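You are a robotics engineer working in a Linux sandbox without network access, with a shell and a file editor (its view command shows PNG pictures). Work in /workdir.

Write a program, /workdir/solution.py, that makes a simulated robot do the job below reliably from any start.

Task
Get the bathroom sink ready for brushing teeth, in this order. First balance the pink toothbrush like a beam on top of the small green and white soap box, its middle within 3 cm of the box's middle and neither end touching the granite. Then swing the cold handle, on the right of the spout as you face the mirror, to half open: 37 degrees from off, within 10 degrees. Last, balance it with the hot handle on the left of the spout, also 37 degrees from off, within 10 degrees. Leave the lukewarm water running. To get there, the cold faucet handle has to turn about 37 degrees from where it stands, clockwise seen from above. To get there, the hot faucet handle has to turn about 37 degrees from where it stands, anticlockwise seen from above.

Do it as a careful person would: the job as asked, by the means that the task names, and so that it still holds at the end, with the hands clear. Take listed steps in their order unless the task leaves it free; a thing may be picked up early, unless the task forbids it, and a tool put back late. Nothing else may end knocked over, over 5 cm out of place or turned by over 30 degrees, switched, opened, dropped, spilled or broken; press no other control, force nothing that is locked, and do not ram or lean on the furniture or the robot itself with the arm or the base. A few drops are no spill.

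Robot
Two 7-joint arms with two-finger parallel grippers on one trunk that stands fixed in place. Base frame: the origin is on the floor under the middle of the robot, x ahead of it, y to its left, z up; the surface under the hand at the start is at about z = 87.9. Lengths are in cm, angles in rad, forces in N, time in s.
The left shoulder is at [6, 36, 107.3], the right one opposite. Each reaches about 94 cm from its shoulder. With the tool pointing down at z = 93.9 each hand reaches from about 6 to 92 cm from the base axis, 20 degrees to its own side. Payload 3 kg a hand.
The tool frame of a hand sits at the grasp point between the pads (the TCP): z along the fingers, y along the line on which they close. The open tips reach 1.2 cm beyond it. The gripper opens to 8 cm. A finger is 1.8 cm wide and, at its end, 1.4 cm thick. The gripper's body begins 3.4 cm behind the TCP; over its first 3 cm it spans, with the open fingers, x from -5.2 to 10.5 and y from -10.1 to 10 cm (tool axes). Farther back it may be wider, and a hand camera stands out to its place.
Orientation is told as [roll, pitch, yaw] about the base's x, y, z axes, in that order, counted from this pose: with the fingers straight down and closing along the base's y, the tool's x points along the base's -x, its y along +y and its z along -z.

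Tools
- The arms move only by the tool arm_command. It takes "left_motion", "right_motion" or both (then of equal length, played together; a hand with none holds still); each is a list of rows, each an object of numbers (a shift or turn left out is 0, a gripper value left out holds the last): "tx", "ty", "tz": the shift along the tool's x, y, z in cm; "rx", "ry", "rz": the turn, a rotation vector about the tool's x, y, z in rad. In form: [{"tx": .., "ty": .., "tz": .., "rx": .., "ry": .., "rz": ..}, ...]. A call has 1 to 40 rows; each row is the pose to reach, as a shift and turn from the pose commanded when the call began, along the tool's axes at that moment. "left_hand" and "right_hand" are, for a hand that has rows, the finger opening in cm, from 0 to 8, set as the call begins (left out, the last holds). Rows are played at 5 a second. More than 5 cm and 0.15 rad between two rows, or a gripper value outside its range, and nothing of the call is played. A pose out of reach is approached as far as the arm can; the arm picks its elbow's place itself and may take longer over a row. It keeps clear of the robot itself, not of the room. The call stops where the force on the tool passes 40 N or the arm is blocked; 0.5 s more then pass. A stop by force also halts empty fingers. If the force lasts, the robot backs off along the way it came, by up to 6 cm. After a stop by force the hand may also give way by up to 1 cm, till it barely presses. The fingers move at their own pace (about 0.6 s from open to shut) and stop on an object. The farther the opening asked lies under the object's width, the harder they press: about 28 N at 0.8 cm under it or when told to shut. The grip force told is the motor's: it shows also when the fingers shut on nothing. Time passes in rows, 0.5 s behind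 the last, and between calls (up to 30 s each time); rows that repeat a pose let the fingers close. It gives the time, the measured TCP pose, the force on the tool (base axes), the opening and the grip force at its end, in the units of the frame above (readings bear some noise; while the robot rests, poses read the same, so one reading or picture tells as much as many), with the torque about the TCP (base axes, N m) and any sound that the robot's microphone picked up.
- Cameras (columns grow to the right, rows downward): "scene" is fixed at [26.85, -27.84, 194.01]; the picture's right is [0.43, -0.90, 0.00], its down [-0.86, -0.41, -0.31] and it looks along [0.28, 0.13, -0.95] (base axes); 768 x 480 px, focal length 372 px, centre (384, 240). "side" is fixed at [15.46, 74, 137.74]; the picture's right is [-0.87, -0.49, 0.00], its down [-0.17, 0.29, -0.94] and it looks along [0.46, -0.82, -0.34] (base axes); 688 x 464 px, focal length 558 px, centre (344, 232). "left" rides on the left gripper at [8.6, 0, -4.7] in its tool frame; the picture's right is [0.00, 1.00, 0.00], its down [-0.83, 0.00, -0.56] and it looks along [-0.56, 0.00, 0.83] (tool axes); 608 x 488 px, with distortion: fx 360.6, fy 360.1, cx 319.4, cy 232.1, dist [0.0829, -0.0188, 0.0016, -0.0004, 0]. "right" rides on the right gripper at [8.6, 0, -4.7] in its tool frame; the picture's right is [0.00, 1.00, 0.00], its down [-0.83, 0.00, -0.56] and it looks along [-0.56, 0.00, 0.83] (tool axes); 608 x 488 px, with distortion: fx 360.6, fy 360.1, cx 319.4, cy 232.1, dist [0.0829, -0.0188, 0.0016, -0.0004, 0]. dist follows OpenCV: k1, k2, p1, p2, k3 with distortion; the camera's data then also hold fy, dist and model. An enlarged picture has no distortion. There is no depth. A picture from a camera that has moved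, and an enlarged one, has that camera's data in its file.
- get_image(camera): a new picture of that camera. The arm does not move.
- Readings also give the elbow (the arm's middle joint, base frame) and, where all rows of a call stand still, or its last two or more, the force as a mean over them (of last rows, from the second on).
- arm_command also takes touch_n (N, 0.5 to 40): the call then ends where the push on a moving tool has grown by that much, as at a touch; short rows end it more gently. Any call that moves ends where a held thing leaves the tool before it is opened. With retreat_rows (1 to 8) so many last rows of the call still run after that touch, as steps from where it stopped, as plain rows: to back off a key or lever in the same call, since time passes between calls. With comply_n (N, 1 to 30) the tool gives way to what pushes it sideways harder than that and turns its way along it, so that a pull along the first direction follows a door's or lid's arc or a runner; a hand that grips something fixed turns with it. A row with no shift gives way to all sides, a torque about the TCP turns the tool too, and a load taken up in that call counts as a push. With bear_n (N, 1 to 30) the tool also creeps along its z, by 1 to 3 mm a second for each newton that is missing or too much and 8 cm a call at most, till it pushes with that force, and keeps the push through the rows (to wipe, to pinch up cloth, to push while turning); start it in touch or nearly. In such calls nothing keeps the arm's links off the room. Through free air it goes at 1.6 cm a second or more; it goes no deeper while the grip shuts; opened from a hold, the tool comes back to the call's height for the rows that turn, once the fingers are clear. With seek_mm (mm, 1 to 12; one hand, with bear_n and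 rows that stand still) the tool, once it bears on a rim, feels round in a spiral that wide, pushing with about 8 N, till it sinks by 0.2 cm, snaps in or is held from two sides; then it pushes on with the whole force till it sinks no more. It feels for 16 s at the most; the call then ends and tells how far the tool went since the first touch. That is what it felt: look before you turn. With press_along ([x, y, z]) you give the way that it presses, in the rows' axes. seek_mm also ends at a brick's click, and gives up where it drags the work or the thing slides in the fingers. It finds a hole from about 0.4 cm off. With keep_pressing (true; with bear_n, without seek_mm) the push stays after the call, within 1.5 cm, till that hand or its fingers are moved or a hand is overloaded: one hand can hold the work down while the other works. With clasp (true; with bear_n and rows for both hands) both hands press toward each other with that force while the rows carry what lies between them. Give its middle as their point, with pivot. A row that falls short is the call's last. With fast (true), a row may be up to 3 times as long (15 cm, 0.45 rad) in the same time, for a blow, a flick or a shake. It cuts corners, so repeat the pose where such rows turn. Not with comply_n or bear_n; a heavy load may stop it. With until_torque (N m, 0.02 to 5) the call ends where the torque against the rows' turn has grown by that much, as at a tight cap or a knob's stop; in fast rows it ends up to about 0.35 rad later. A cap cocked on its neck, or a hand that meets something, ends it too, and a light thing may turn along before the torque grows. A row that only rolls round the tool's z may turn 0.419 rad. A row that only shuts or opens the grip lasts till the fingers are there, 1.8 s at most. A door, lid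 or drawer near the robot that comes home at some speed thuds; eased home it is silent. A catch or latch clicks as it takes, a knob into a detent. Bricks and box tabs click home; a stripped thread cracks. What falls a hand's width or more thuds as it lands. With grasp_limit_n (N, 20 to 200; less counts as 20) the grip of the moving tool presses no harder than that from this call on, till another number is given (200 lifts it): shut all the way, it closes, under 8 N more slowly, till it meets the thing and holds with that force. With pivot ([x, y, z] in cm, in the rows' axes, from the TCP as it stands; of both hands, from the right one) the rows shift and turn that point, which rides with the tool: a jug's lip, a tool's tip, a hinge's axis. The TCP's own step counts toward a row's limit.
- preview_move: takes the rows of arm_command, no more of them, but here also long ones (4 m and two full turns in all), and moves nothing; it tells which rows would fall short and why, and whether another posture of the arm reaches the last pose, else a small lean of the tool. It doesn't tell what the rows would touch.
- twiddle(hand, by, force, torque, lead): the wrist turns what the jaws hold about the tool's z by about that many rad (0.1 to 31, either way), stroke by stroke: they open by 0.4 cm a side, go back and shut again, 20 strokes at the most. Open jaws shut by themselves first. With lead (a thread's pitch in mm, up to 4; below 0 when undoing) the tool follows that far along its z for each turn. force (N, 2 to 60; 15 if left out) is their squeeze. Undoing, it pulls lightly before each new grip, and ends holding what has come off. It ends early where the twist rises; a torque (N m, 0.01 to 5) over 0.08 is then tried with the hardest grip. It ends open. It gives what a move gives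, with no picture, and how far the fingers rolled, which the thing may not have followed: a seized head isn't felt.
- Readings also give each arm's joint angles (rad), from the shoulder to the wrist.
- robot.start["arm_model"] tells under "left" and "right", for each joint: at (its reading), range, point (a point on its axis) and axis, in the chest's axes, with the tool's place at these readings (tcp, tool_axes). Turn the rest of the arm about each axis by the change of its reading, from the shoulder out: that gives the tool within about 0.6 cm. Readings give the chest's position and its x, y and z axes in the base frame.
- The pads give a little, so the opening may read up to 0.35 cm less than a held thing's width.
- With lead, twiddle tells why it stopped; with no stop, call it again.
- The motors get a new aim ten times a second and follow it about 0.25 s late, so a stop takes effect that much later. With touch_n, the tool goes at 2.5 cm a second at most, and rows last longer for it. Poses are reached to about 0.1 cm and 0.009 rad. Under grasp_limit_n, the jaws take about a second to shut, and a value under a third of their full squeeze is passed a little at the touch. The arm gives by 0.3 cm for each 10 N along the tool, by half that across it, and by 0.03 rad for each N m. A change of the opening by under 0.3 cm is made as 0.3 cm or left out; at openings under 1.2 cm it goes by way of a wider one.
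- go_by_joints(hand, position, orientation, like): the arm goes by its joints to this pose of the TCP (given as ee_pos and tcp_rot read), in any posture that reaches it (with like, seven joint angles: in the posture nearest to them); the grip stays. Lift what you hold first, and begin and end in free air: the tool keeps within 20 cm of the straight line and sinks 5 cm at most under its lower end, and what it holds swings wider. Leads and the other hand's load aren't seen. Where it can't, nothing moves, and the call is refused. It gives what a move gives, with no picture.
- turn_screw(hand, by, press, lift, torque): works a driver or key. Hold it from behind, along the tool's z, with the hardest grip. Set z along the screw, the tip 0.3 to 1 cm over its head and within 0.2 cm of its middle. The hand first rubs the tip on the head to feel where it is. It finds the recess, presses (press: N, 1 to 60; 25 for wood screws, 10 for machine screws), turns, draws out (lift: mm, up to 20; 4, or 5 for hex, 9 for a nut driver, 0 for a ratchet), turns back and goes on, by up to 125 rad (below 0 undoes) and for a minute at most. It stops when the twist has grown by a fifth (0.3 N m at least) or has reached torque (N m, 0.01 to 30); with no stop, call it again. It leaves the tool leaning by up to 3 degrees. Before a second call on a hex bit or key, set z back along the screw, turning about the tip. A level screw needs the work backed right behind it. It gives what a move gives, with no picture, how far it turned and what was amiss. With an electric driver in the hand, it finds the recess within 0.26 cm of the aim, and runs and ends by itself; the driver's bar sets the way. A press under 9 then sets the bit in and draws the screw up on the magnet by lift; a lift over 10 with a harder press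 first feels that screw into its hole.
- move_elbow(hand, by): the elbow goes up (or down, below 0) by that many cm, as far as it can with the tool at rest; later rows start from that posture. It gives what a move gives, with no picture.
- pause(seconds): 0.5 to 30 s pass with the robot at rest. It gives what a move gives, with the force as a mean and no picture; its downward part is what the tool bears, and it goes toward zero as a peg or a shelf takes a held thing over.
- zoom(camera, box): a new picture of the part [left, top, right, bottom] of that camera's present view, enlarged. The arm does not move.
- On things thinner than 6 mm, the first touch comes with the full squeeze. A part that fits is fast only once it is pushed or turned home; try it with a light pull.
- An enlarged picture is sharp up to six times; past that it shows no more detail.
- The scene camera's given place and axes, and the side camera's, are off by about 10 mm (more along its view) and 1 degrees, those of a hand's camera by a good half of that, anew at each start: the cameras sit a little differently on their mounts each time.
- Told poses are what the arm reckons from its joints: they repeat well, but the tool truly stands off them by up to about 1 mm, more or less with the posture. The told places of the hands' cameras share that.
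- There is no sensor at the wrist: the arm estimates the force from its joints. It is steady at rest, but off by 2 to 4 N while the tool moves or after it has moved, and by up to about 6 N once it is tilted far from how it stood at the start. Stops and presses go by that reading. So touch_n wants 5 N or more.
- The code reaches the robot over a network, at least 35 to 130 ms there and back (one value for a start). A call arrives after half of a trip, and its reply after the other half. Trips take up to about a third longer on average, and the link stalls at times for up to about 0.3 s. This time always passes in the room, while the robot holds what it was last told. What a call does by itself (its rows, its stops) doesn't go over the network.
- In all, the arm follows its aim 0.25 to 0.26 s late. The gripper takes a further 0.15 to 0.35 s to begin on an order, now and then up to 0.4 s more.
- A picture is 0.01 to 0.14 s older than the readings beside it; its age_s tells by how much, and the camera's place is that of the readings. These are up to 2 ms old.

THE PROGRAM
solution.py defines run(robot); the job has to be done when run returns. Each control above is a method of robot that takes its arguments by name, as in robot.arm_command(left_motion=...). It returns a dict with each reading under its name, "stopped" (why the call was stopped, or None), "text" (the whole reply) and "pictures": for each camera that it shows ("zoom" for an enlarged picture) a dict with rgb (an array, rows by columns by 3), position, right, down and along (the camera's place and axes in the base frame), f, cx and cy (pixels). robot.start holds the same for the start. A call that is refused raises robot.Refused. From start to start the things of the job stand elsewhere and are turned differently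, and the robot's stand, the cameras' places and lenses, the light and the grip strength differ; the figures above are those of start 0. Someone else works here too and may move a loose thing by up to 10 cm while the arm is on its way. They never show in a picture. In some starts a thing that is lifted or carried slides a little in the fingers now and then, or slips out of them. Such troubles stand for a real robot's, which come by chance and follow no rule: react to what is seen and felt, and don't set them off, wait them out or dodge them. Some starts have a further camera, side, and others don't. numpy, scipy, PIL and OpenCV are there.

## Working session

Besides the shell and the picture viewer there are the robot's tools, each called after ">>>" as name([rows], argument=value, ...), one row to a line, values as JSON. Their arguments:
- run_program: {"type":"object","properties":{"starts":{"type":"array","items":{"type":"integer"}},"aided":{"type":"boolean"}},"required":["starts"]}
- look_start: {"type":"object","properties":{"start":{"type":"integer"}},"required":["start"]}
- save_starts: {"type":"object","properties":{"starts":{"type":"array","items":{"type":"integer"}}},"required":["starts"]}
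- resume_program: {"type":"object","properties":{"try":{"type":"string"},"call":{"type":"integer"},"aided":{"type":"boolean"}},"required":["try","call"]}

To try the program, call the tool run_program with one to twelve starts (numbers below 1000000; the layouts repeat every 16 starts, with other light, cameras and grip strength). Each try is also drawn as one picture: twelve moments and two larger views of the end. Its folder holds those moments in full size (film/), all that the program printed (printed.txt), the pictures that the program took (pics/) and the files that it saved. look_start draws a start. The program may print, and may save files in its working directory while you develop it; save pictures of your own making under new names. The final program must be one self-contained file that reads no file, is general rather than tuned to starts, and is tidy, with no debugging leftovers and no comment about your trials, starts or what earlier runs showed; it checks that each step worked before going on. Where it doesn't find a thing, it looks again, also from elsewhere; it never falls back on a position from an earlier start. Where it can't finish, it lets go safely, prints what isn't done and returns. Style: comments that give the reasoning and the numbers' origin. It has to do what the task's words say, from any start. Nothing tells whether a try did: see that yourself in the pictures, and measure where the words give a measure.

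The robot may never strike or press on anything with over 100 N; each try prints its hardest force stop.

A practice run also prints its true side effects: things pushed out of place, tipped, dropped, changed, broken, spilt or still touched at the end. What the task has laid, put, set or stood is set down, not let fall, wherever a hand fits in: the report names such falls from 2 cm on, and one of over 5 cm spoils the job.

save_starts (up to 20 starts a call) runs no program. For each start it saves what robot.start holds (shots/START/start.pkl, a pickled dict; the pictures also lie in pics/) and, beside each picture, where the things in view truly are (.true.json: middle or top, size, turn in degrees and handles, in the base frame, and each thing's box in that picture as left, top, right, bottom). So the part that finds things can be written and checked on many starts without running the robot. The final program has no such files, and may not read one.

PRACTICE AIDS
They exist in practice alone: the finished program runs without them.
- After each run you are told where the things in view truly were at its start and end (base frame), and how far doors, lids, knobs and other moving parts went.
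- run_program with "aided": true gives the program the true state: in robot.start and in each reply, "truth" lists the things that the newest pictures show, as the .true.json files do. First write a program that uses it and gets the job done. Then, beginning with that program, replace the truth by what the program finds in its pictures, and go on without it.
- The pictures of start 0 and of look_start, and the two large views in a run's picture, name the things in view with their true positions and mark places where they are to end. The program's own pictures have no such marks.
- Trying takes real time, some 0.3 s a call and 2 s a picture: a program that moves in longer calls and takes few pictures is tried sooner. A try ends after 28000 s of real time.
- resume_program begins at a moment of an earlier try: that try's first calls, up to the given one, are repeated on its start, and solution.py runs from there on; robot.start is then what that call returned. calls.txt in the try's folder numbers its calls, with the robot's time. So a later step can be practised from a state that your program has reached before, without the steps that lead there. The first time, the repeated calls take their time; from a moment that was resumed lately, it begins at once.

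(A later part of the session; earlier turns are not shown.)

```bash
cd /workdir; sed -n 760,1110p solution.py
```

```text
    def workable(self, grip, brush):
        """The elbow has room to fold, and the wrist turns by less than its 100 degrees."""
        tcp, axes = grip.pose(brush)
        return abs(heading(axes[:, 1]) - 90) < 90 and not self.arm.cramped(tcp, axes)

    def pick_risk(self, grip, brush):
        if not self.workable(grip, brush):
            return np.inf
        hands = np.array([grip.hand, grip.hand + grip.viewpoint - grip.tcp])
        beside = None if brush.middle[2] > self.box.top[2] else self.box
        clearance = self.obstacles.clearance(brush.middle + hands @ axes_along(brush.axis).T, beside)
        return grip.cost + risk(clearance.min())

    def carry_risk(self, grip, start, goal):
        ends = [(np.r_[b.middle[:2], self.carry_z], turn(yaw=heading(b.axis))) for b in (start, goal)]
        skins = np.array([middle + grip.skin @ axes.T for middle, axes in between(*ends, 16)[:-1]])
        return risk(self.obstacles.clearance(skins).min())

    def goals_on_box(self, grip, start):
        """The dozen best places for the brush on the box, each with its risk.

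        Close to the backsplash the brush has to lie at a slant, and beside the
        cup the hand has to turn away; elsewhere it keeps its direction.
        """
        box, steps = self.box, np.arange(-4, 5) * 0.38
        shifts = np.array([(x, y, 0) for x in steps for y in steps if np.hypot(x, y) < OFF_CENTRE - 0.25])
        middles = box.top + shifts + HANDLE_THICK / 2 * UP
        options = []
        for yaw in heading(start.axis) + np.arange(-180, 180, 6):
            axes = turn(yaw=yaw)
            if not self.workable(grip, Brush(box.top, axes[:, 0])):
                continue
            weights = middles + WEIGHT_AT * axes[:, 0]
            cost = (risk(self.obstacles.clearance(middles[:, None] + grip.skin @ axes.T))
                    + risk(-beyond_box(weights, box)[:, :2].max(1))             # it must not tip
                    + 0.5 * risk(OFF_CENTRE - np.linalg.norm(shifts, axis=1))   # a miss here can be mended
                    + 0.1 * abs(yaw - heading(start.axis)) / 90)
            options.append((cost.min(), Brush(middles[cost.argmin()], axes[:, 0])))
        return sorted(options, key=lambda option: option[0])[:12]

    def resting_places(self, brush):
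        """Bare granite near the way to the box, where the brush may be laid down."""
        way = self.box.top - brush.middle
        for share, aside in itertools.product(np.arange(0, 0.8, 0.1), (0, -4, 4, -8, 8)):
            middle = brush.middle + share * way + aside * self.room.axes[:, 1]
            place = lifted(Brush(middle, brush.axis), self.lying_z)
            skin = place.middle + BRUSH_SKIN @ axes_along(place.axis).T
            if self.obstacles.clearance(skin, self.box) > 2.5:      # room for a finger
                yield place

    def plan(self, brush, grips):
        """The plan of least risk that the arm can reach, or None.

        Near the robot or the towel stand only an awkward grip may get at the brush.
        If that will not do at the box, the brush is first laid down, to be taken anew.
        A risk of 1 stands for a graze; nothing much worse is considered.
        """
        picks = {grip: self.pick_risk(grip, brush) for grip in grips}
        goals = {grip: self.goals_on_box(grip, brush) for grip in grips}
        grips = sorted((grip for grip in grips if picks[grip] < 1.2), key=picks.get)
        plans = [Plan(picks[grip] + cost + self.carry_risk(grip, brush, goal), grip, goal, True)
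                 for grip in grips for cost, goal in goals[grip]]

        finishers = sorted((grip for grip in goals if goals[grip]), key=lambda grip: goals[grip][0][0])
        for place in self.resting_places(brush):
            # The elbow must have room even if the brush ends 1 cm nearer than meant.
            nearer = place._replace(middle=place.middle - self.room.axes[:, 0])
            finish = min((self.pick_risk(grip, nearer) + goals[grip][0][0] for grip in finishers[:8]),
                         default=np.inf)
            for grip in grips[:3]:
                cost = picks[grip] + self.carry_risk(grip, brush, place) + self.pick_risk(grip, place)
                plans.append(Plan(cost + finish + 0.2, grip, place, False))     # 0.2: handling it twice

        plans = sorted((plan for plan in plans if plan.cost < 2.5), key=lambda plan: plan.cost)
        for plan in plans[:60]:
            grip, goal = plan.grip, plan.goal
            if self.arm.can_reach([grip.pose(brush, grip.viewpoint), grip.pose(brush),
                                   grip.pose(lifted(goal, self.carry_z)), grip.pose(goal)]):
                return plan
        return None


ATTEMPTS = 8                # the brush may be moved, slip out or need a second grip
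# Viewpoints (x, y from the hand's first place, pitch, yaw) that together show the counter
# within the right hand's reach. They are differently turned so as to calibrate the camera.
SURVEY = (36, -4, 15, -15), (46, -12, -15, -25), (38, -24, 10, 25), (42, -28, 30, -10)


class BrushJob:
    """Step one, by the right hand: look, take the brush, lay it on the box, look again."""

    def __init__(self, arm):
        self.arm, self.room = arm, None
        self.grips = list(GRIPS)
        self.doubted = None     # the box, as last expected in vain from close by

    def run(self):
        arm, problem = self.arm, 'the counter and its backsplash were not found'
        for attempt in range(ATTEMPTS + 1):     # the last one only looks
            views = self.survey(arm.start_y + (0, 4, -4, 0, 8, -8)[attempt % 6])    # from elsewhere
            if self.room is None:
                continue
            brush = find_brush(views, self.room)
            box = find_box(views, self.room, (self.room.origin[0] - 30, arm.start_y - 20), 40)
            if brush is None or box is None:
                problem = f'the {"soap box" if box is None else "toothbrush"} was not found'
                continue
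            # Late on, 3 cm sideways will do rather than handling the brush once more.
            if self.balanced(brush, box, OFF_CENTRE if attempt < ATTEMPTS / 2 else 2.7):
                return
            problem = 'the toothbrush does not lie well on the box'
            if attempt == ATTEMPTS:
                break
            # Straight down over the brush the camera looks through the room that the hand needs.
            # The hand stays 16 cm off the wall, and within the 62 cm that it reaches up here.
            x = np.clip(brush.middle[0] + 8, 42, min(self.room.origin[0] - 16, 62))
            views += arm.stereo_look(x, brush.middle[1], 20, 0)
            planner = Planner(arm, self.room, Obstacles(views, self.room, brush, box), box)
            plan = planner.plan(brush, self.grips)
            if plan is None:
                problem = 'no clear way was found for the hand'
                continue
            self.transfer(planner, brush, plan)
            arm.rise_to(TRAVEL_Z)
        raise Unfinished(problem)

    def survey(self, from_y):
        """Stereo pairs of the counter right of `from_y`."""
        arm, views = self.arm, []
        for x, y, pitch, yaw in SURVEY:
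            views += arm.stereo_look(x, from_y + y, pitch, yaw)
        room = self.room or arm.calibrate(views)
        if room:                # and one near the wall, now that its place is known
            views += arm.stereo_look(room.origin[0] - 24, from_y - 18, 8, 0)
            self.room = self.room or arm.calibrate(views)
        return views

    def balanced(self, brush, box, off_centre):
        """Level on the box's top, near its middle, and both ends free of the backsplash."""
        ends = brush.middle + np.outer([-BRUSH_HALF, BRUSH_HALF], brush.axis)
        corner = HANDLE_WIDTH / 2 * abs(brush.axis @ self.room.axes[:, 1])
        return (abs(ends[:, 2] - box.top[2] - HANDLE_THICK / 2).max() < 0.8
                and np.linalg.norm((brush.middle - box.top)[:2]) < off_centre
                and self.room.before_wall(ends).min() > corner + 0.2)

    def holding(self):
        return 0.4 < self.arm.gap < 1.7         # the neck is 0.7 cm wide, the handle 1.25

    def transfer(self, planner, brush, plan):
        """One go at moving the brush. It ends with the fingers open, whatever happens."""
        arm, grip = self.arm, plan.grip
        brush = self.pick(grip, brush)
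        if brush is None:
            return
        high = max(arm.tcp[2] - grip.pose(brush)[0][2], 0)  # if the counter stopped the fingers early
        place = brush
        over_start, over_goal = lifted(brush, planner.carry_z), lifted(plan.goal, planner.carry_z)
        try:
            if (self.carry(grip, over_start, step=1.2) and self.carry(grip, over_goal)
                    and (not plan.on_box or self.box_in_place(planner.box, over_goal))):
                place = plan.goal
            elif self.holding():    # back to where it came from
                self.carry(grip, over_start)
        finally:
            if self.holding():      # short rows and a touch stop: it is set down, not dropped
                tcp, axes = grip.pose(place)
                arm.go(np.r_[arm.tcp[:2], tcp[2] + high + 0.05], axes, step=0.35, touch_n=TOUCH)
            arm.set_gap(OPEN_GAP)

    def pick(self, grip, brush):
        """Take the brush; returns it as taken, or None if it was not where expected."""
        arm = self.arm
        tcp, axes = grip.pose(brush, grip.viewpoint)
        if not (arm.travel(np.r_[tcp[:2], TRAVEL_Z], axes, OPEN_GAP)
                and arm.go(tcp, axes, touch_n=TOUCH + 3)):
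            self.grips.remove(grip)     # something is in this grip's way after all
            return None
        for _ in range(3):      # until a close look agrees: someone may have moved it meanwhile
            view = arm.look()
            ends = handle_ends(view, self.room, brush)
            if ends is None:
                return None
            expected, brush = brush, fit_handle([(view, ends)], brush, 100)[0]
            moved = (np.linalg.norm(brush.middle - expected.middle)
                     + BRUSH_HALF * np.linalg.norm(brush.axis - expected.axis))
            if moved < 0.6:
                break
            if moved > 2 or not arm.go(*grip.pose(brush, grip.viewpoint)):  # the plan no longer holds
                return None

        tcp, axes = grip.pose(brush)
        if not arm.go(tcp + 1.6 * UP, axes, step=1.5, touch_n=TOUCH + 3):
            return None
        if not arm.go(tcp, axes, step=0.35, touch_n=TOUCH):
            if abs(arm.tcp - tcp).max() > 0.6:          # on something, rather than on the counter
                return None
            arm.go(arm.tcp + 0.15 * UP)
        view = arm.look()
        along = max(grip.tcp[0], HANDLE_FROM + 1.1) + np.linspace(-0.8, 0.8, 9)
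        pink = view.sample(self.room.tints(view)[0], brush.middle + along[None, :, None] * brush.axis)
        if pink.mean() < 0.5:
            return None         # no pink between the pads
        arm.set_gap(0)
        if self.holding():
            return brush
        arm.set_gap(OPEN_GAP)
        return None

    def carry(self, grip, place, step=2.0):
        """Bring the held brush to this place; False if hindered or if it slipped out."""
        return self.arm.go(*grip.pose(place), step=step) and self.holding()

    def box_in_place(self, box, held):
        """Whether the box is still under the brush; someone may have moved it meanwhile."""
        if self.doubted and np.linalg.norm(box.top - self.doubted.top) < 0.7:
            return True         # a full survey has since found it where it was
        if box_match(self.arm.look(), self.room, box, held) > 0.7:      # about 1.5 cm off
            return True
        self.doubted = box
        return False


# ---- Steps two and three: the levers ----

HALF_OPEN = 37.0
PUSH_AT = np.array([(-0.37, 4.9, 9.7), (-0.45, 5.9, 9.7)])      # on the lever, and farther out
LEVER_RADIUS = 0.55

# A fingertip goes in behind the lever and draws it forward; the lever stays where it is left.
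# There are only 5 cm to the wall, and a soap bottle stands right of the tap. So the hand
# leans over the basin, and for the cold lever it reaches across the spout, wide open, and
# hooks with one finger. A model of hand, tap and bottle leaves 1.3 cm free all the way.
# `finger` and `half` are the pushing part's centre and half thickness along the tool's y.
Hook = namedtuple('Hook', 'axes gap finger half way_out')
HOOKS = {COLD: Hook(attitude(-37.4, 20.8, 76.9), 8, -4.72, 0.72, unit([-0.9, 0.35, 1])),
         HOT: Hook(attitude(pitch=-25), 0, 0, 1.45, unit([-0.4, 0, 1]))}


class TapJob:
    """Steps two and three, by the left hand: swing a lever, then measure it."""

    def __init__(self, arm):
        self.arm = arm
        self.tap, self.grains = None, None

    def locate(self, wall_x):
        """Find the tap from the travel height, then more exactly from close by."""
        arm, views = self.arm, []
        for x, y, pitch, yaw in ((36, 0, 15, 0), (46, 4, -12, -25), (42, -10, 4, 25)):    # to calibrate
            views += arm.stereo_look(x, arm.start_y + y, pitch, yaw)
        places = arm.start_y + np.arange(-50, 40, 0.4)
        for y, yaw in ((-6, 0), (-14, -25), (2, 25), (-22, 0)):     # until the tap shows
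            views += arm.stereo_look(wall_x - 22, arm.start_y + y, 8, yaw)
            room = arm.calibrate(views)
            self.tap = room and (find_tap(views, room, places) or find_tap(views[-2:], room, places))
            if self.tap:
                close = self.close_looks()
                room = arm.calibrate(views + close) or room
                rough = (self.tap.origin - room.origin) @ room.axes[:, 1]
                self.tap = find_tap(close, room, rough + np.arange(-2, 2, 0.05))
                self.grains = [Grain(view) for view in close]
            if self.tap:
                return
            arm.rise_to(TRAVEL_Z)
        raise Unfinished('the tap was not found')

    def close_looks(self, height=28):
        """Both levers from above, from either side of the spout; the bottles reach 20 cm."""
        origin, axes = self.tap.origin, self.tap.axes
        return [self.arm.look_from(origin + axes @ [-9, y, height], axes @ FINGERS_DOWN) for y in (-6, 6)]

    def angle(self, side):
        """The lever's angle in the latest pictures, or in new ones if they do not tell."""
        for height in (31, 34, None):
            angle = self.tap.lever_angle(self.grains, side)
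            if angle is not None:
                return angle
            if height:
                self.grains = [Grain(view) for view in self.close_looks(height)]
        raise Unfinished('the lever could not be made out')

    def hook_pose(self, side, angle, slack):
        """The pose with the finger `slack` cm behind the lever standing at this angle."""
        hook = HOOKS[side]
        axes = self.tap.axes @ hook.axes
        contact, farther = self.tap.on_lever(side, angle, PUSH_AT)
        behind = unit(np.cross(farther - contact, axes[:, 2]))
        behind *= np.sign(behind @ self.tap.axes @ turn(yaw=side * angle)[:, 0])
        finger = abs(behind @ axes[:, :2]) @ [0.9, hook.half]       # its reach towards the lever
        return contact + (LEVER_RADIUS + finger + slack) * behind - hook.finger * axes[:, 1], axes

    def swing(self, side, start, end):
        """Draw the lever from one angle to another and leave the way the hand came."""
        arm, way_out = self.arm, self.tap.axes @ HOOKS[side].way_out
        tcp, axes = self.hook_pose(side, start, 0.6)
        if not arm.go(tcp + 22 * way_out, axes, gap=HOOKS[side].gap):
            return
        if arm.go(tcp + 6 * way_out, axes, step=2.5) and arm.go(tcp, axes, step=1, touch_n=TOUCH + 1):
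            arc = [self.hook_pose(side, angle, 0) for angle in np.linspace(start, end, 11)]
            arm.play(arc + arc[-1:])
            reached = min(np.linspace(start, end, 41),
                          key=lambda angle: np.linalg.norm(self.hook_pose(side, angle, 0)[0] - arm.tcp))
            arm.go(*self.hook_pose(side, reached, 0.7), step=0.4)
        arm.go(arm.tcp + 6 * way_out, axes, step=1.5)
        arm.go(arm.tcp + 16 * way_out, axes)

    def half_open(self, side):
        """The lever is only ever drawn forward (from the front the hand would meet the
        spout), so it is brought up to the angle, and nudged on if it stays short."""
        # The lever's give and play cost about a degree. Off reads a few degrees high,
        # as the backsplash's foot then runs along the lever in the picture.
        aim, angle = HALF_OPEN + 1, self.angle(side)
        for _ in range(4):
            if angle > HALF_OPEN - 5:
                break
            self.swing(side, angle - 1 if angle > 9 else 0, aim)
            self.arm.unwind()
            self.grains = [Grain(view) for view in self.close_looks()]
            angle = self.angle(side)
            if angle > HALF_OPEN - 12:
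                aim += HALF_OPEN - angle
        if abs(angle - HALF_OPEN) > 9:      # the task's 10, less a degree for the reading
            raise Unfinished(f'the lever stands at {angle:.0f} degrees')


def run(robot):
    right, left = Arm(robot, 'right'), Arm(robot, 'left')
    brush_job, tap_job = BrushJob(right), TapJob(left)
    to_do = ['balancing the toothbrush', 'half opening the cold lever', 'half opening the hot lever']
    try:
        right.rise_to(TRAVEL_Z)
        left.rise_to(TRAVEL_Z)
        brush_job.run()
        to_do.pop(0)
        right.withdraw(-15)
        tap_job.locate(brush_job.room.origin[0])
        tap_job.half_open(COLD)
        to_do.pop(0)
        tap_job.half_open(HOT)
        tap_job.half_open(COLD)     # only looks, unless the cold lever was disturbed
        left.withdraw()
    except (Unfinished, robot.Refused) as problem:
        print(f'Not done: {", ".join(to_do)} ({problem}).')
        right.withdraw(-15)
        left.withdraw()
```

>>> run_program(starts=[1608,1609,1610,1611,1612,1613,1614,1615], aided=false)

```text
start 1608: the program ran to its end; ended at 172 s after 113 calls; force stops 0; side effects: none; picture: runs/021_start1608/film.png
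truly, at the start (base frame, cm): pink toothbrush middle [38.8, -32.4, 88.6], turned -180.0 degrees; bar soap box middle [65.0, -37.1, 89.5], turned 36.0 degrees; cold faucet handle middle [67.7, 16.2, 94.4], turned to 0.0 degrees (shut 0.0, open 75.0); hot faucet handle middle [67.7, 29.0, 94.4], turned to 0.0 degrees (shut 0.0, open 75.0); bathroom spray trigger middle [54.3, 51.8, 108.7], turned to -0.0 degrees (shut 0.0, open 22.0); lilac soap pump middle [68.4, -2.1, 104.4], slid to -0.0 (shut 0.0, open 1.3); tall plastic cup middle [61.5, -12.6, 96.3], turned -125.0 degrees; blue soap pump middle [64.7, 7.1, 107.2], slid to -0.0 (shut 0.0, open 1.3); bathroom spray middle [56.2, 55.0, 100.9], turned -30.0 degrees; sink drain lift rod middle [70.9, 22.6, 95.1], slid to -0.0 (shut 0.0, open 2.4); mini hair clip jaw middle [50.0, -14.0, 88.4], turned to -0.0 degrees (shut 0.0, open 55.0); mini hair clip middle [50.0, -14.4, 88.4], turned -170.0 degrees; glass spray trigger middle [66.1, 56.5, 111.5], turned to -0.0 degrees (shut 0.0, open 22.0); mini hair clip middle [46.9, -9.4, 88.4], turned -110.0 degrees; mini hair clip jaw middle [46.5, -9.2, 88.4], turned to -0.0 degrees (shut 0.0, open 55.0); lilac soap bottle middle [69.0, -2.6, 94.7], turned -130.0 degrees
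truly, at the end (base frame, cm): pink toothbrush middle [63.8, -37.2, 91.8], turned 144.0 degrees; bar soap box middle [65.0, -37.1, 89.5], turned 36.0 degrees; cold faucet handle middle [67.0, 16.5, 94.4], turned to 36.4 degrees (shut 0.0, open 75.0); hot faucet handle middle [67.0, 28.7, 94.4], turned to 36.9 degrees (shut 0.0, open 75.0); bathroom spray trigger middle [54.3, 51.8, 108.7], turned to -0.0 degrees (shut 0.0, open 22.0); orange washcloth middle [33.5, -17.2, 89.0], its own corners [[42.5, -7.1, 88.2], [40.9, -6.8, 88.7], [40.9, -6.5, 89.3], [42.6, -8.7, 89.7]], 27% lying open; mini hair clip middle [50.0, -14.4, 88.4], turned -170.0 degrees; tall plastic cup middle [61.5, -12.6, 96.3], turned -125.0 degrees; mini hair clip jaw middle [50.0, -14.0, 88.4], turned to -0.0 degrees (shut 0.0, open 55.0); glass spray trigger middle [66.1, 56.5, 111.5], turned to -0.0 degrees (shut 0.0, open 22.0); blue soap pump middle [64.7, 7.1, 107.2], slid to -0.0 (shut 0.0, open 1.3); bathroom spray middle [56.2, 55.0, 100.9], turned -30.0 degrees; wipes tub middle [45.8, 62.7, 98.4], turned -80.0 degrees; mini hair clip jaw middle [46.5, -9.2, 88.4], turned to -0.0 degrees (shut 0.0, open 55.0); mini hair clip middle [46.9, -9.4, 88.4], turned -110.0 degrees; paper towel roll middle [53.4, -61.4, 102.3], turned -180.0 degrees
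truly, parts that move: cold faucet handle turns from 0 (shut) to 75 (open) degrees: 0 at the start, 0 to 36.4 on the way, 36.4 at the end; hot faucet handle turns from 0 (shut) to 75 (open) degrees: 0 at the start, 0 to 36.9 on the way, 36.9 at the end; bathroom spray trigger turns from 0 (shut) to 22 (open) degrees: -0 at the start, -0 to -0 on the way, -0 at the end; lilac soap pump slides from 0 (shut) to 13 (open) mm: -0 at the start, -0 to -0 on the way, -0 at the end; blue soap pump slides from 0 (shut) to 13 (open) mm: -0 at the start, -0 to -0 on the way, -0 at the end; sink drain lift rod slides from 0 (shut) to 24 (open) mm: -0 at the start, -0 to -0 on the way, -0 at the end; mini hair clip jaw turns from 0 (shut) to 55 (open) degrees: -0 at the start, -0 to -0 on the way, -0 at the end; glass spray trigger turns from 0 (shut) to 22 (open) degrees: -0 at the start, -0 to -0 on the way, -0 at the end

start 1609: the program ran to its end; ended at 182 s after 113 calls; force stops 0; side effects: none; picture: runs/021_start1609/film.png
truly, at the start (base frame, cm): pink toothbrush middle [43.3, -31.2, 88.6], turned 180.0 degrees; bar soap box middle [67.0, -37.6, 89.5], turned 113.0 degrees; cold faucet handle middle [77.7, 16.2, 94.4], turned to 0.0 degrees (shut 0.0, open 75.0); hot faucet handle middle [77.7, 28.9, 94.4], turned to 0.0 degrees (shut 0.0, open 75.0); bathroom spray trigger middle [64.4, 51.7, 108.7], turned to -0.0 degrees (shut 0.0, open 22.0); tall plastic cup middle [71.5, -12.6, 96.3], turned -125.0 degrees; lilac soap pump middle [78.4, -2.1, 104.4], slid to -0.0 (shut 0.0, open 1.3); blue soap pump middle [74.7, 7.1, 107.2], slid to -0.0 (shut 0.0, open 1.3); mini hair clip middle [60.0, -14.4, 88.4], turned -170.0 degrees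; mini hair clip jaw middle [60.0, -14.0, 88.4], turned to -0.0 degrees (shut 0.0, open 55.0); bathroom spray middle [66.3, 55.0, 100.9], turned -30.0 degrees; mini hair clip middle [56.9, -9.4, 88.4], turned -110.0 degrees; mini hair clip jaw middle [56.5, -9.3, 88.4], turned to -0.0 degrees (shut 0.0, open 55.0); glass spray trigger middle [76.2, 56.4, 111.5], turned to -0.0 degrees (shut 0.0, open 22.0); wipes tub middle [55.8, 62.7, 98.4], turned -80.0 degrees; orange washcloth middle [43.5, -17.3, 89.0], its own corners [[52.5, -7.1, 88.2], [50.9, -6.8, 88.7], [50.9, -6.5, 89.3], [52.6, -8.7, 89.7]], 27% lying open
truly, at the end (base frame, cm): pink toothbrush middle [67.1, -37.4, 91.8], turned 180.0 degrees; bar soap box middle [67.0, -37.6, 89.5], turned 113.0 degrees; cold faucet handle middle [77.0, 16.5, 94.4], turned to 37.4 degrees (shut 0.0, open 75.0); hot faucet handle middle [77.0, 28.7, 94.4], turned to 37.6 degrees (shut 0.0, open 75.0); bathroom spray trigger middle [64.4, 51.7, 108.7], turned to -0.0 degrees (shut 0.0, open 22.0); wipes tub lid middle [55.7, 62.7, 109.4], turned to -0.0 degrees (shut 0.0, open 120.0); orange washcloth middle [43.5, -17.3, 89.0], its own corners [[52.5, -7.1, 88.2], [50.9, -6.8, 88.7], [50.9, -6.5, 89.3], [52.6, -8.7, 89.7]], 27% lying open; wipes tub middle [55.8, 62.7, 98.4], turned -80.0 degrees
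truly, parts that move: cold faucet handle turns from 0 (shut) to 75 (open) degrees: 0 at the start, 0 to 37.4 on the way, 37.4 at the end; hot faucet handle turns from 0 (shut) to 75 (open) degrees: 0 at the start, 0 to 37.6 on the way, 37.6 at the end; bathroom spray trigger turns from 0 (shut) to 22 (open) degrees: -0 at the start, -0 to -0 on the way, -0 at the end; lilac soap pump slides from 0 (shut) to 13 (open) mm: -0 at the start, -0 to -0 on the way, -0 at the end; blue soap pump slides from 0 (shut) to 13 (open) mm: -0 at the start, -0 to -0 on the way, -0 at the end; mini hair clip jaw turns from 0 (shut) to 55 (open) degrees: -0 at the start, -0 to -0 on the way, -0 at the end; mini hair clip jaw turns from 0 (shut) to 55 (open) degrees: -0 at the start, -0 to -0 on the way, -0 at the end; glass spray trigger turns from 0 (shut) to 22 (open) degrees: -0 at the start, -0 to -0 on the way, -0 at the end

start 1610: the program ran to its end; ended at 181 s after 114 calls; force stops 0; side effects: none; picture: runs/021_start1610/film.png
truly, at the start (base frame, cm): pink toothbrush middle [46.6, -42.4, 88.6], turned 180.0 degrees; bar soap box middle [66.0, -33.6, 89.5], turned 28.0 degrees; cold faucet handle middle [77.7, 16.2, 94.4], turned to 0.0 degrees (shut 0.0, open 75.0); hot faucet handle middle [77.7, 28.9, 94.4], turned to 0.0 degrees (shut 0.0, open 75.0); tall plastic cup middle [71.5, -12.6, 96.3], turned -125.0 degrees; lilac soap pump middle [78.4, -2.1, 104.4], slid to -0.0 (shut 0.0, open 1.3); mini hair clip jaw middle [60.0, -14.0, 88.4], turned to -0.0 degrees (shut 0.0, open 55.0); mini hair clip middle [60.0, -14.4, 88.4], turned -170.0 degrees; mini hair clip middle [56.9, -9.4, 88.4], turned -110.0 degrees; mini hair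 clip jaw middle [56.5, -9.3, 88.4], turned to -0.0 degrees (shut 0.0, open 55.0); blue soap pump middle [74.7, 7.1, 107.2], slid to -0.0 (shut 0.0, open 1.3); orange washcloth middle [43.5, -17.3, 89.0], its own corners [[52.5, -7.1, 88.2], [50.9, -6.8, 88.7], [50.9, -6.5, 89.3], [52.6, -8.7, 89.7]], 27% lying open; bathroom spray trigger middle [64.4, 51.7, 108.7], turned to -0.0 degrees (shut 0.0, open 22.0); lilac soap bottle middle [79.0, -2.6, 94.7], turned -130.0 degrees; blue soap bottle middle [75.2, 6.5, 96.1], turned -145.0 degrees; wipes tub lid middle [55.7, 62.7, 109.4], turned to -0.0 degrees (shut 0.0, open 120.0)
truly, at the end (base frame, cm): pink toothbrush middle [66.0, -33.7, 91.8], turned 180.0 degrees; bar soap box middle [66.0, -33.6, 89.5], turned 28.0 degrees; cold faucet handle middle [77.1, 16.5, 94.4], turned to 36.2 degrees (shut 0.0, open 75.0); hot faucet handle middle [77.1, 28.7, 94.4], turned to 35.9 degrees (shut 0.0, open 75.0); orange washcloth middle [43.5, -17.3, 89.0], its own corners [[52.5, -7.1, 88.2], [50.9, -6.8, 88.7], [50.9, -6.5, 89.3], [52.6, -8.7, 89.7]], 27% lying open; bathroom spray trigger middle [64.4, 51.7, 108.7], turned to -0.0 degrees (shut 0.0, open 22.0); wipes tub lid middle [55.7, 62.7, 109.4], turned to -0.0 degrees (shut 0.0, open 120.0)
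truly, parts that move: cold faucet handle turns from 0 (shut) to 75 (open) degrees: 0 at the start, 0 to 36.2 on the way, 36.2 at the end; hot faucet handle turns from 0 (shut) to 75 (open) degrees: 0 at the start, 0 to 35.9 on the way, 35.9 at the end; lilac soap pump slides from 0 (shut) to 13 (open) mm: -0 at the start, -0 to -0 on the way, -0 at the end; mini hair clip jaw turns from 0 (shut) to 55 (open) degrees: -0 at the start, -0 to -0 on the way, -0 at the end; mini hair clip jaw turns from 0 (shut) to 55 (open) degrees: -0 at the start, -0 to -0 on the way, -0 at the end; blue soap pump slides from 0 (shut) to 13 (open) mm: -0 at the start, -0 to -0 on the way, -0 at the end; bathroom spray trigger turns from 0 (shut) to 22 (open) degrees: -0 at the start, -0 to -0 on the way, -0 at the end; wipes tub lid turns from 0 (shut) to 120 (open) degrees: -0 at the start, -0 to -0 on the way, -0 at the end

start 1611: the program ran to its end; ended at 185 s after 114 calls; force stops 0; side effects: none; picture: runs/021_start1611/film.png
truly, at the start (base frame, cm): pink toothbrush middle [52.4, -32.9, 88.6], turned -180.0 degrees; bar soap box middle [70.4, -29.3, 89.5], turned 94.0 degrees; cold faucet handle middle [77.7, 16.2, 94.4], turned to 0.0 degrees (shut 0.0, open 75.0); hot faucet handle middle [77.7, 29.0, 94.4], turned to 0.0 degrees (shut 0.0, open 75.0); bathroom spray trigger middle [64.3, 51.8, 108.7], turned to -0.0 degrees (shut 0.0, open 22.0); tall plastic cup middle [71.5, -12.6, 96.3], turned -125.0 degrees; mini hair clip jaw middle [56.5, -9.2, 88.4], turned to -0.0 degrees (shut 0.0, open 55.0); mini hair clip middle [56.9, -9.4, 88.4], turned -110.0 degrees; mini hair clip jaw middle [60.0, -14.0, 88.4], turned to -0.0 degrees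 (shut 0.0, open 55.0); mini hair clip middle [60.0, -14.4, 88.4], turned -170.0 degrees; orange washcloth middle [43.5, -17.2, 89.0], its own corners [[52.5, -7.1, 88.2], [50.9, -6.8, 88.7], [50.9, -6.5, 89.3], [52.6, -8.7, 89.7]], 27% lying open; lilac soap pump middle [78.4, -2.1, 104.4], slid to -0.0 (shut 0.0, open 1.3); blue soap pump middle [74.7, 7.1, 107.2], slid to -0.0 (shut 0.0, open 1.3); glass spray trigger middle [76.1, 56.5, 111.5], turned to -0.0 degrees (shut 0.0, open 22.0); bathroom spray middle [66.2, 55.0, 100.9], turned -30.0 degrees; lilac soap bottle middle [79.0, -2.6, 94.7], turned -130.0 degrees
truly, at the end (base frame, cm): pink toothbrush middle [70.3, -29.4, 91.8], turned -138.0 degrees; bar soap box middle [70.4, -29.3, 89.5], turned 94.0 degrees; cold faucet handle middle [77.1, 16.5, 94.4], turned to 35.3 degrees (shut 0.0, open 75.0); hot faucet handle middle [77.0, 28.7, 94.4], turned to 37.8 degrees (shut 0.0, open 75.0); orange washcloth middle [43.5, -17.2, 89.0], its own corners [[52.5, -7.1, 88.2], [50.9, -6.8, 88.7], [50.9, -6.5, 89.3], [52.6, -8.7, 89.7]], 27% lying open; wipes tub middle [55.8, 62.7, 98.4], turned -80.0 degrees
truly, parts that move: cold faucet handle turns from 0 (shut) to 75 (open) degrees: 0 at the start, 0 to 35.3 on the way, 35.3 at the end; hot faucet handle turns from 0 (shut) to 75 (open) degrees: 0 at the start, 0 to 37.8 on the way, 37.8 at the end; bathroom spray trigger turns from 0 (shut) to 22 (open) degrees: -0 at the start, -0 to -0 on the way, -0 at the end; mini hair clip jaw turns from 0 (shut) to 55 (open) degrees: -0 at the start, -0 to -0 on the way, -0 at the end; mini hair clip jaw turns from 0 (shut) to 55 (open) degrees: -0 at the start, -0 to -0 on the way, -0 at the end; lilac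 soap pump slides from 0 (shut) to 13 (open) mm: -0 at the start, -0 to -0 on the way, -0 at the end; blue soap pump slides from 0 (shut) to 13 (open) mm: -0 at the start, -0 to -0 on the way, -0 at the end; glass spray trigger turns from 0 (shut) to 22 (open) degrees: -0 at the start, -0 to -0 on the way, -0 at the end

start 1612: the program ran to its end; ended at 174 s after 113 calls; force stops 0; side effects: none; picture: runs/021_start1612/film.png
truly, at the start (base frame, cm): pink toothbrush middle [54.0, -41.0, 88.6], turned -180.0 degrees; bar soap box middle [71.3, -37.9, 89.5], turned 166.0 degrees; cold faucet handle middle [72.7, 21.2, 94.4], turned to 0.0 degrees (shut 0.0, open 75.0); hot faucet handle middle [72.7, 34.0, 94.4], turned to 0.0 degrees (shut 0.0, open 75.0); tall plastic cup middle [66.5, -7.6, 96.3], turned -125.0 degrees; lilac soap pump middle [73.4, 2.9, 104.4], slid to -0.0 (shut 0.0, open 1.3); blue soap pump middle [69.7, 12.1, 107.2], slid to -0.0 (shut 0.0, open 1.3); mini hair clip jaw middle [55.0, -9.0, 88.4], turned to -0.0 degrees (shut 0.0, open 55.0); mini hair clip middle [55.0, -9.4, 88.4], turned -170.0 degrees; mini hair clip middle [51.9, -4.4, 88.4], turned -110.0 degrees; mini hair clip jaw middle [51.5, -4.2, 88.4], turned to -0.0 degrees (shut 0.0, open 55.0); lilac soap bottle middle [74.0, 2.4, 94.7], turned -130.0 degrees; orange washcloth middle [38.5, -12.2, 89.0], its own corners [[47.5, -2.1, 88.2], [45.9, -1.8, 88.7], [45.9, -1.5, 89.3], [47.6, -3.7, 89.7]], 27% lying open; blue soap bottle middle [70.2, 11.5, 96.1], turned -145.0 degrees; sink drain lift rod middle [75.9, 27.6, 95.1], slid to -0.0 (shut 0.0, open 2.4); glass spray trigger middle [71.1, 61.5, 111.5], turned to -0.0 degrees (shut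 0.0, open 22.0)
truly, at the end (base frame, cm): pink toothbrush middle [69.7, -38.0, 91.8], turned 139.0 degrees; bar soap box middle [71.3, -37.9, 89.5], turned 166.0 degrees; cold faucet handle middle [72.1, 21.5, 94.4], turned to 35.7 degrees (shut 0.0, open 75.0); hot faucet handle middle [72.0, 33.7, 94.4], turned to 38.5 degrees (shut 0.0, open 75.0); orange washcloth middle [38.5, -12.2, 89.0], its own corners [[47.5, -2.1, 88.2], [45.9, -1.8, 88.7], [45.9, -1.5, 89.3], [47.6, -3.7, 89.7]], 27% lying open; bathroom spray trigger middle [59.3, 56.8, 108.7], turned to -0.0 degrees (shut 0.0, open 22.0); blue soap pump middle [69.7, 12.1, 107.2], slid to -0.0 (shut 0.0, open 1.3); mini hair clip middle [55.0, -9.4, 88.4], turned -170.0 degrees; mini hair clip jaw middle [55.0, -9.0, 88.4], turned to -0.0 degrees (shut 0.0, open 55.0); mini hair clip jaw middle [51.5, -4.2, 88.4], turned to -0.0 degrees (shut 0.0, open 55.0); mini hair clip middle [51.9, -4.4, 88.4], turned -110.0 degrees; wipes tub lid middle [50.7, 67.7, 109.4], turned to -0.0 degrees (shut 0.0, open 120.0); tall plastic cup middle [66.5, -7.6, 96.3], turned -125.0 degrees
truly, parts that move: cold faucet handle turns from 0 (shut) to 75 (open) degrees: 0 at the start, 0 to 35.7 on the way, 35.7 at the end; hot faucet handle turns from 0 (shut) to 75 (open) degrees: 0 at the start, 0 to 38.5 on the way, 38.5 at the end; lilac soap pump slides from 0 (shut) to 13 (open) mm: -0 at the start, -0 to -0 on the way, -0 at the end; blue soap pump slides from 0 (shut) to 13 (open) mm: -0 at the start, -0 to -0 on the way, -0 at the end; mini hair clip jaw turns from 0 (shut) to 55 (open) degrees: -0 at the start, -0 to -0 on the way, -0 at the end; mini hair clip jaw turns from 0 (shut) to 55 (open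) degrees: -0 at the start, -0 to -0 on the way, -0 at the end; sink drain lift rod slides from 0 (shut) to 24 (open) mm: -0 at the start, -0 to -0 on the way, -0 at the end; glass spray trigger turns from 0 (shut) to 22 (open) degrees: -0 at the start, -0 to -0 on the way, -0 at the end

start 1613: the program ran to its end; ended at 177 s after 114 calls; force stops 0; side effects: none; picture: runs/021_start1613/film.png
truly, at the start (base frame, cm): pink toothbrush middle [48.0, -35.9, 88.6], turned 180.0 degrees; bar soap box middle [62.5, -19.5, 89.5], turned -77.0 degrees; cold faucet handle middle [67.7, 26.2, 94.4], turned to 0.0 degrees (shut 0.0, open 75.0); hot faucet handle middle [67.8, 39.0, 94.4], turned to 0.0 degrees (shut 0.0, open 75.0); tall plastic cup middle [61.5, -2.6, 96.3], turned -125.0 degrees; bathroom spray trigger middle [54.4, 61.8, 108.7], turned to -0.0 degrees (shut 0.0, open 22.0); lilac soap pump middle [68.4, 7.9, 104.4], slid to -0.0 (shut 0.0, open 1.3); lilac soap bottle middle [69.0, 7.4, 94.7], turned -130.0 degrees; bathroom spray middle [56.3, 65.0, 100.9], turned -30.0 degrees; blue soap pump middle [64.8, 17.1, 107.2], slid to -0.0 (shut 0.0, open 1.3); sink drain lift rod middle [70.9, 32.6, 95.1], slid to -0.0 (shut 0.0, open 2.4); blue soap bottle middle [65.2, 16.5, 96.1], turned -145.0 degrees; glass spray middle [67.4, 70.0, 102.3], turned -20.0 degrees; paper towel roll middle [53.4, -51.4, 102.3], turned 180.0 degrees; orange washcloth middle [33.5, -7.3, 89.0], its own corners [[42.5, 2.9, 88.2], [40.9, 3.2, 88.7], [40.9, 3.5, 89.3], [42.6, 1.3, 89.7]], 27% lying open; paper towel stand middle [53.4, -51.4, 104.0], turned -145.0 degrees
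truly, at the end (base frame, cm): pink toothbrush middle [62.6, -19.6, 91.8], turned -144.0 degrees; bar soap box middle [62.5, -19.5, 89.5], turned -77.0 degrees; cold faucet handle middle [67.0, 26.5, 94.4], turned to 37.0 degrees (shut 0.0, open 75.0); hot faucet handle middle [67.1, 38.7, 94.4], turned to 35.1 degrees (shut 0.0, open 75.0); bathroom spray trigger middle [54.4, 61.8, 108.7], turned to -0.0 degrees (shut 0.0, open 22.0); paper towel roll middle [53.4, -51.4, 102.3], turned 180.0 degrees; wipes tub middle [45.8, 72.7, 98.4], turned -80.0 degrees; bathroom spray middle [56.3, 65.0, 100.9], turned -30.0 degrees; blue soap pump middle [64.8, 17.1, 107.2], slid to -0.0 (shut 0.0, open 1.3); paper towel stand middle [53.4, -51.4, 104.0], turned -145.0 degrees; orange washcloth middle [33.5, -7.3, 89.0], its own corners [[42.5, 2.9, 88.2], [40.9, 3.2, 88.7], [40.9, 3.5, 89.3], [42.6, 1.3, 89.7]], 27% lying open
truly, parts that move: cold faucet handle turns from 0 (shut) to 75 (open) degrees: 0 at the start, 0 to 37 on the way, 37 at the end; hot faucet handle turns from 0 (shut) to 75 (open) degrees: 0 at the start, 0 to 35.1 on the way, 35.1 at the end; bathroom spray trigger turns from 0 (shut) to 22 (open) degrees: -0 at the start, -0 to -0 on the way, -0 at the end; lilac soap pump slides from 0 (shut) to 13 (open) mm: -0 at the start, -0 to -0 on the way, -0 at the end; blue soap pump slides from 0 (shut) to 13 (open) mm: -0 at the start, -0 to -0 on the way, -0 at the end; sink drain lift rod slides from 0 (shut) to 24 (open) mm: -0 at the start, -0 to -0 on the way, -0 at the end; pop-up stopper slides from 0 (shut) to 12 (open) mm: 0 at the start, 0 to 0 on the way, 0 at the end; mini hair clip jaw turns from 0 (shut) to 55 (open) degrees: -0 at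 the start, -0 to -0 on the way, -0 at the end

start 1614: the program ran to its end; ended at 169 s after 112 calls; force stops 0; side effects: none; picture: runs/021_start1614/film.png
truly, at the start (base frame, cm): pink toothbrush middle [48.9, -64.3, 88.6], turned -180.0 degrees; bar soap box middle [63.5, -57.5, 89.5], turned 30.0 degrees; cold faucet handle middle [67.7, -3.8, 94.4], turned to 0.0 degrees (shut 0.0, open 75.0); hot faucet handle middle [67.7, 9.0, 94.4], turned to 0.0 degrees (shut 0.0, open 75.0); bathroom spray trigger middle [54.3, 31.8, 108.7], turned to -0.0 degrees (shut 0.0, open 22.0); tall plastic cup middle [61.5, -32.6, 96.3], turned -125.0 degrees; glass spray trigger middle [66.1, 36.5, 111.5], turned to -0.0 degrees (shut 0.0, open 22.0); lilac soap pump middle [68.4, -22.1, 104.4], slid to -0.0 (shut 0.0, open 1.3); blue soap pump middle [64.7, -12.9, 107.2], slid to -0.0 (shut 0.0, open 1.3); sink drain lift rod middle [70.9, 2.6, 95.1], slid to -0.0 (shut 0.0, open 2.4); bathroom spray middle [56.2, 35.0, 100.9], turned -30.0 degrees; mini hair clip middle [50.0, -34.4, 88.4], turned -170.0 degrees; mini hair clip jaw middle [50.0, -34.0, 88.4], turned to -0.0 degrees (shut 0.0, open 55.0); mini hair clip middle [46.9, -29.4, 88.4], turned -110.0 degrees; lilac soap bottle middle [69.0, -22.6, 94.7], turned -130.0 degrees; wipes tub lid middle [45.7, 42.7, 109.4], turned to -0.0 degrees (shut 0.0, open 120.0)
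truly, at the end (base frame, cm): pink toothbrush middle [63.2, -57.5, 91.8], turned -144.0 degrees; bar soap box middle [63.5, -57.5, 89.5], turned 30.0 degrees; cold faucet handle middle [67.0, -3.5, 94.4], turned to 38.7 degrees (shut 0.0, open 75.0); hot faucet handle middle [67.0, 8.7, 94.4], turned to 38.4 degrees (shut 0.0, open 75.0); bathroom spray trigger middle [54.3, 31.8, 108.7], turned to -0.0 degrees (shut 0.0, open 22.0); wipes tub lid middle [45.7, 42.7, 109.4], turned to -0.0 degrees (shut 0.0, open 120.0); orange washcloth middle [33.5, -37.2, 89.0], its own corners [[42.5, -27.1, 88.2], [40.9, -26.8, 88.7], [40.9, -26.5, 89.3], [42.6, -28.7, 89.7]], 27% lying open; glass spray trigger middle [66.1, 36.5, 111.5], turned to -0.0 degrees (shut 0.0, open 22.0); wipes tub middle [45.8, 42.7, 98.4], turned -80.0 degrees; bathroom spray middle [56.2, 35.0, 100.9], turned -30.0 degrees; paper towel roll middle [53.4, -81.4, 102.3], turned -180.0 degrees; mini hair clip middle [50.0, -34.4, 88.4], turned -170.0 degrees; mini hair clip jaw middle [50.0, -34.0, 88.4], turned to -0.0 degrees (shut 0.0, open 55.0); tall plastic cup middle [61.5, -32.6, 96.3], turned -125.0 degrees; blue soap pump middle [64.7, -12.9, 107.2], slid to -0.0 (shut 0.0, open 1.3); mini hair clip jaw middle [46.5, -29.2, 88.4], turned to -0.0 degrees (shut 0.0, open 55.0)
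truly, parts that move: cold faucet handle turns from 0 (shut) to 75 (open) degrees: 0 at the start, 0 to 38.7 on the way, 38.7 at the end; hot faucet handle turns from 0 (shut) to 75 (open) degrees: 0 at the start, 0 to 38.4 on the way, 38.4 at the end; bathroom spray trigger turns from 0 (shut) to 22 (open) degrees: -0 at the start, -0 to -0 on the way, -0 at the end; glass spray trigger turns from 0 (shut) to 22 (open) degrees: -0 at the start, -0 to -0 on the way, -0 at the end; lilac soap pump slides from 0 (shut) to 13 (open) mm: -0 at the start, -0 to -0 on the way, -0 at the end; blue soap pump slides from 0 (shut) to 13 (open) mm: -0 at the start, -0 to -0 on the way, -0 at the end; sink drain lift rod slides from 0 (shut) to 24 (open) mm: -0 at the start, -0 to -0 on the way, -0 at the end; mini hair clip jaw turns from 0 (shut) to 55 (open) degrees: -0 at the start, -0 to -0 on the way, -0 at the end

start 1615: the program ran to its end; ended at 219 s after 143 calls; force stops 0; side effects: none; picture: runs/021_start1615/film.png
truly, at the start (base frame, cm): pink toothbrush middle [48.5, -38.6, 88.6], turned -180.0 degrees; bar soap box middle [70.0, -43.6, 89.5], turned 109.0 degrees; cold faucet handle middle [77.7, 16.2, 94.4], turned to 0.0 degrees (shut 0.0, open 75.0); hot faucet handle middle [77.7, 29.0, 94.4], turned to 0.0 degrees (shut 0.0, open 75.0); tall plastic cup middle [71.5, -12.6, 96.3], turned -125.0 degrees; lilac soap pump middle [78.4, -2.1, 104.4], slid to -0.0 (shut 0.0, open 1.3); mini hair clip middle [60.0, -14.4, 88.4], turned -170.0 degrees; mini hair clip jaw middle [60.0, -14.0, 88.4], turned to -0.0 degrees (shut 0.0, open 55.0); bathroom spray trigger middle [64.3, 51.8, 108.7], turned to -0.0 degrees (shut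 0.0, open 22.0); mini hair clip middle [56.9, -9.4, 88.4], turned -110.0 degrees; mini hair clip jaw middle [56.5, -9.2, 88.4], turned to -0.0 degrees (shut 0.0, open 55.0); orange washcloth middle [43.5, -17.2, 89.0], its own corners [[52.5, -7.1, 88.2], [50.9, -6.8, 88.7], [50.9, -6.5, 89.3], [52.6, -8.7, 89.7]], 27% lying open; blue soap pump middle [74.7, 7.1, 107.2], slid to -0.0 (shut 0.0, open 1.3); lilac soap bottle middle [79.0, -2.6, 94.7], turned -130.0 degrees; wipes tub lid middle [55.7, 62.7, 109.4], turned to -0.0 degrees (shut 0.0, open 120.0); bathroom spray middle [66.2, 55.0, 100.9], turned -30.0 degrees
truly, at the end (base frame, cm): pink toothbrush middle [70.2, -43.3, 91.8], turned 179.0 degrees; bar soap box middle [70.0, -43.6, 89.5], turned 109.0 degrees; cold faucet handle middle [77.0, 16.5, 94.4], turned to 37.3 degrees (shut 0.0, open 75.0); hot faucet handle middle [77.0, 28.7, 94.4], turned to 37.6 degrees (shut 0.0, open 75.0); bathroom spray trigger middle [64.3, 51.8, 108.7], turned to -0.0 degrees (shut 0.0, open 22.0); paper towel roll middle [63.4, -61.4, 102.3], turned -180.0 degrees; orange washcloth middle [43.5, -17.2, 89.0], its own corners [[52.5, -7.1, 88.2], [50.9, -6.8, 88.7], [50.9, -6.5, 89.3], [52.6, -8.7, 89.7]], 27% lying open; wipes tub lid middle [55.7, 62.7, 109.4], turned to -0.0 degrees (shut 0.0, open 120.0)
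truly, parts that move: cold faucet handle turns from 0 (shut) to 75 (open) degrees: 0 at the start, 0 to 37.3 on the way, 37.3 at the end; hot faucet handle turns from 0 (shut) to 75 (open) degrees: 0 at the start, 0 to 37.6 on the way, 37.6 at the end; lilac soap pump slides from 0 (shut) to 13 (open) mm: -0 at the start, -0 to -0 on the way, -0 at the end; mini hair clip jaw turns from 0 (shut) to 55 (open) degrees: -0 at the start, -0 to -0 on the way, -0 at the end; bathroom spray trigger turns from 0 (shut) to 22 (open) degrees: -0 at the start, -0 to -0 on the way, -0 at the end; mini hair clip jaw turns from 0 (shut) to 55 (open) degrees: -0 at the start, -0 to -0 on the way, -0 at the end; blue soap pump slides from 0 (shut) to 13 (open) mm: -0 at the start, -0 to -0 on the way, -0 at the end; wipes tub lid turns from 0 (shut) to 120 (open) degrees: -0 at the start, -0 to -0 on the way, -0 at the end
```

```bash
cd /workdir; md5sum solution.py; ls runs | tail -3
```

```text
6324ada119bd4f9e24285d1e0bba00ef  solution.py
021_start1613
021_start1614
021_start1615
```

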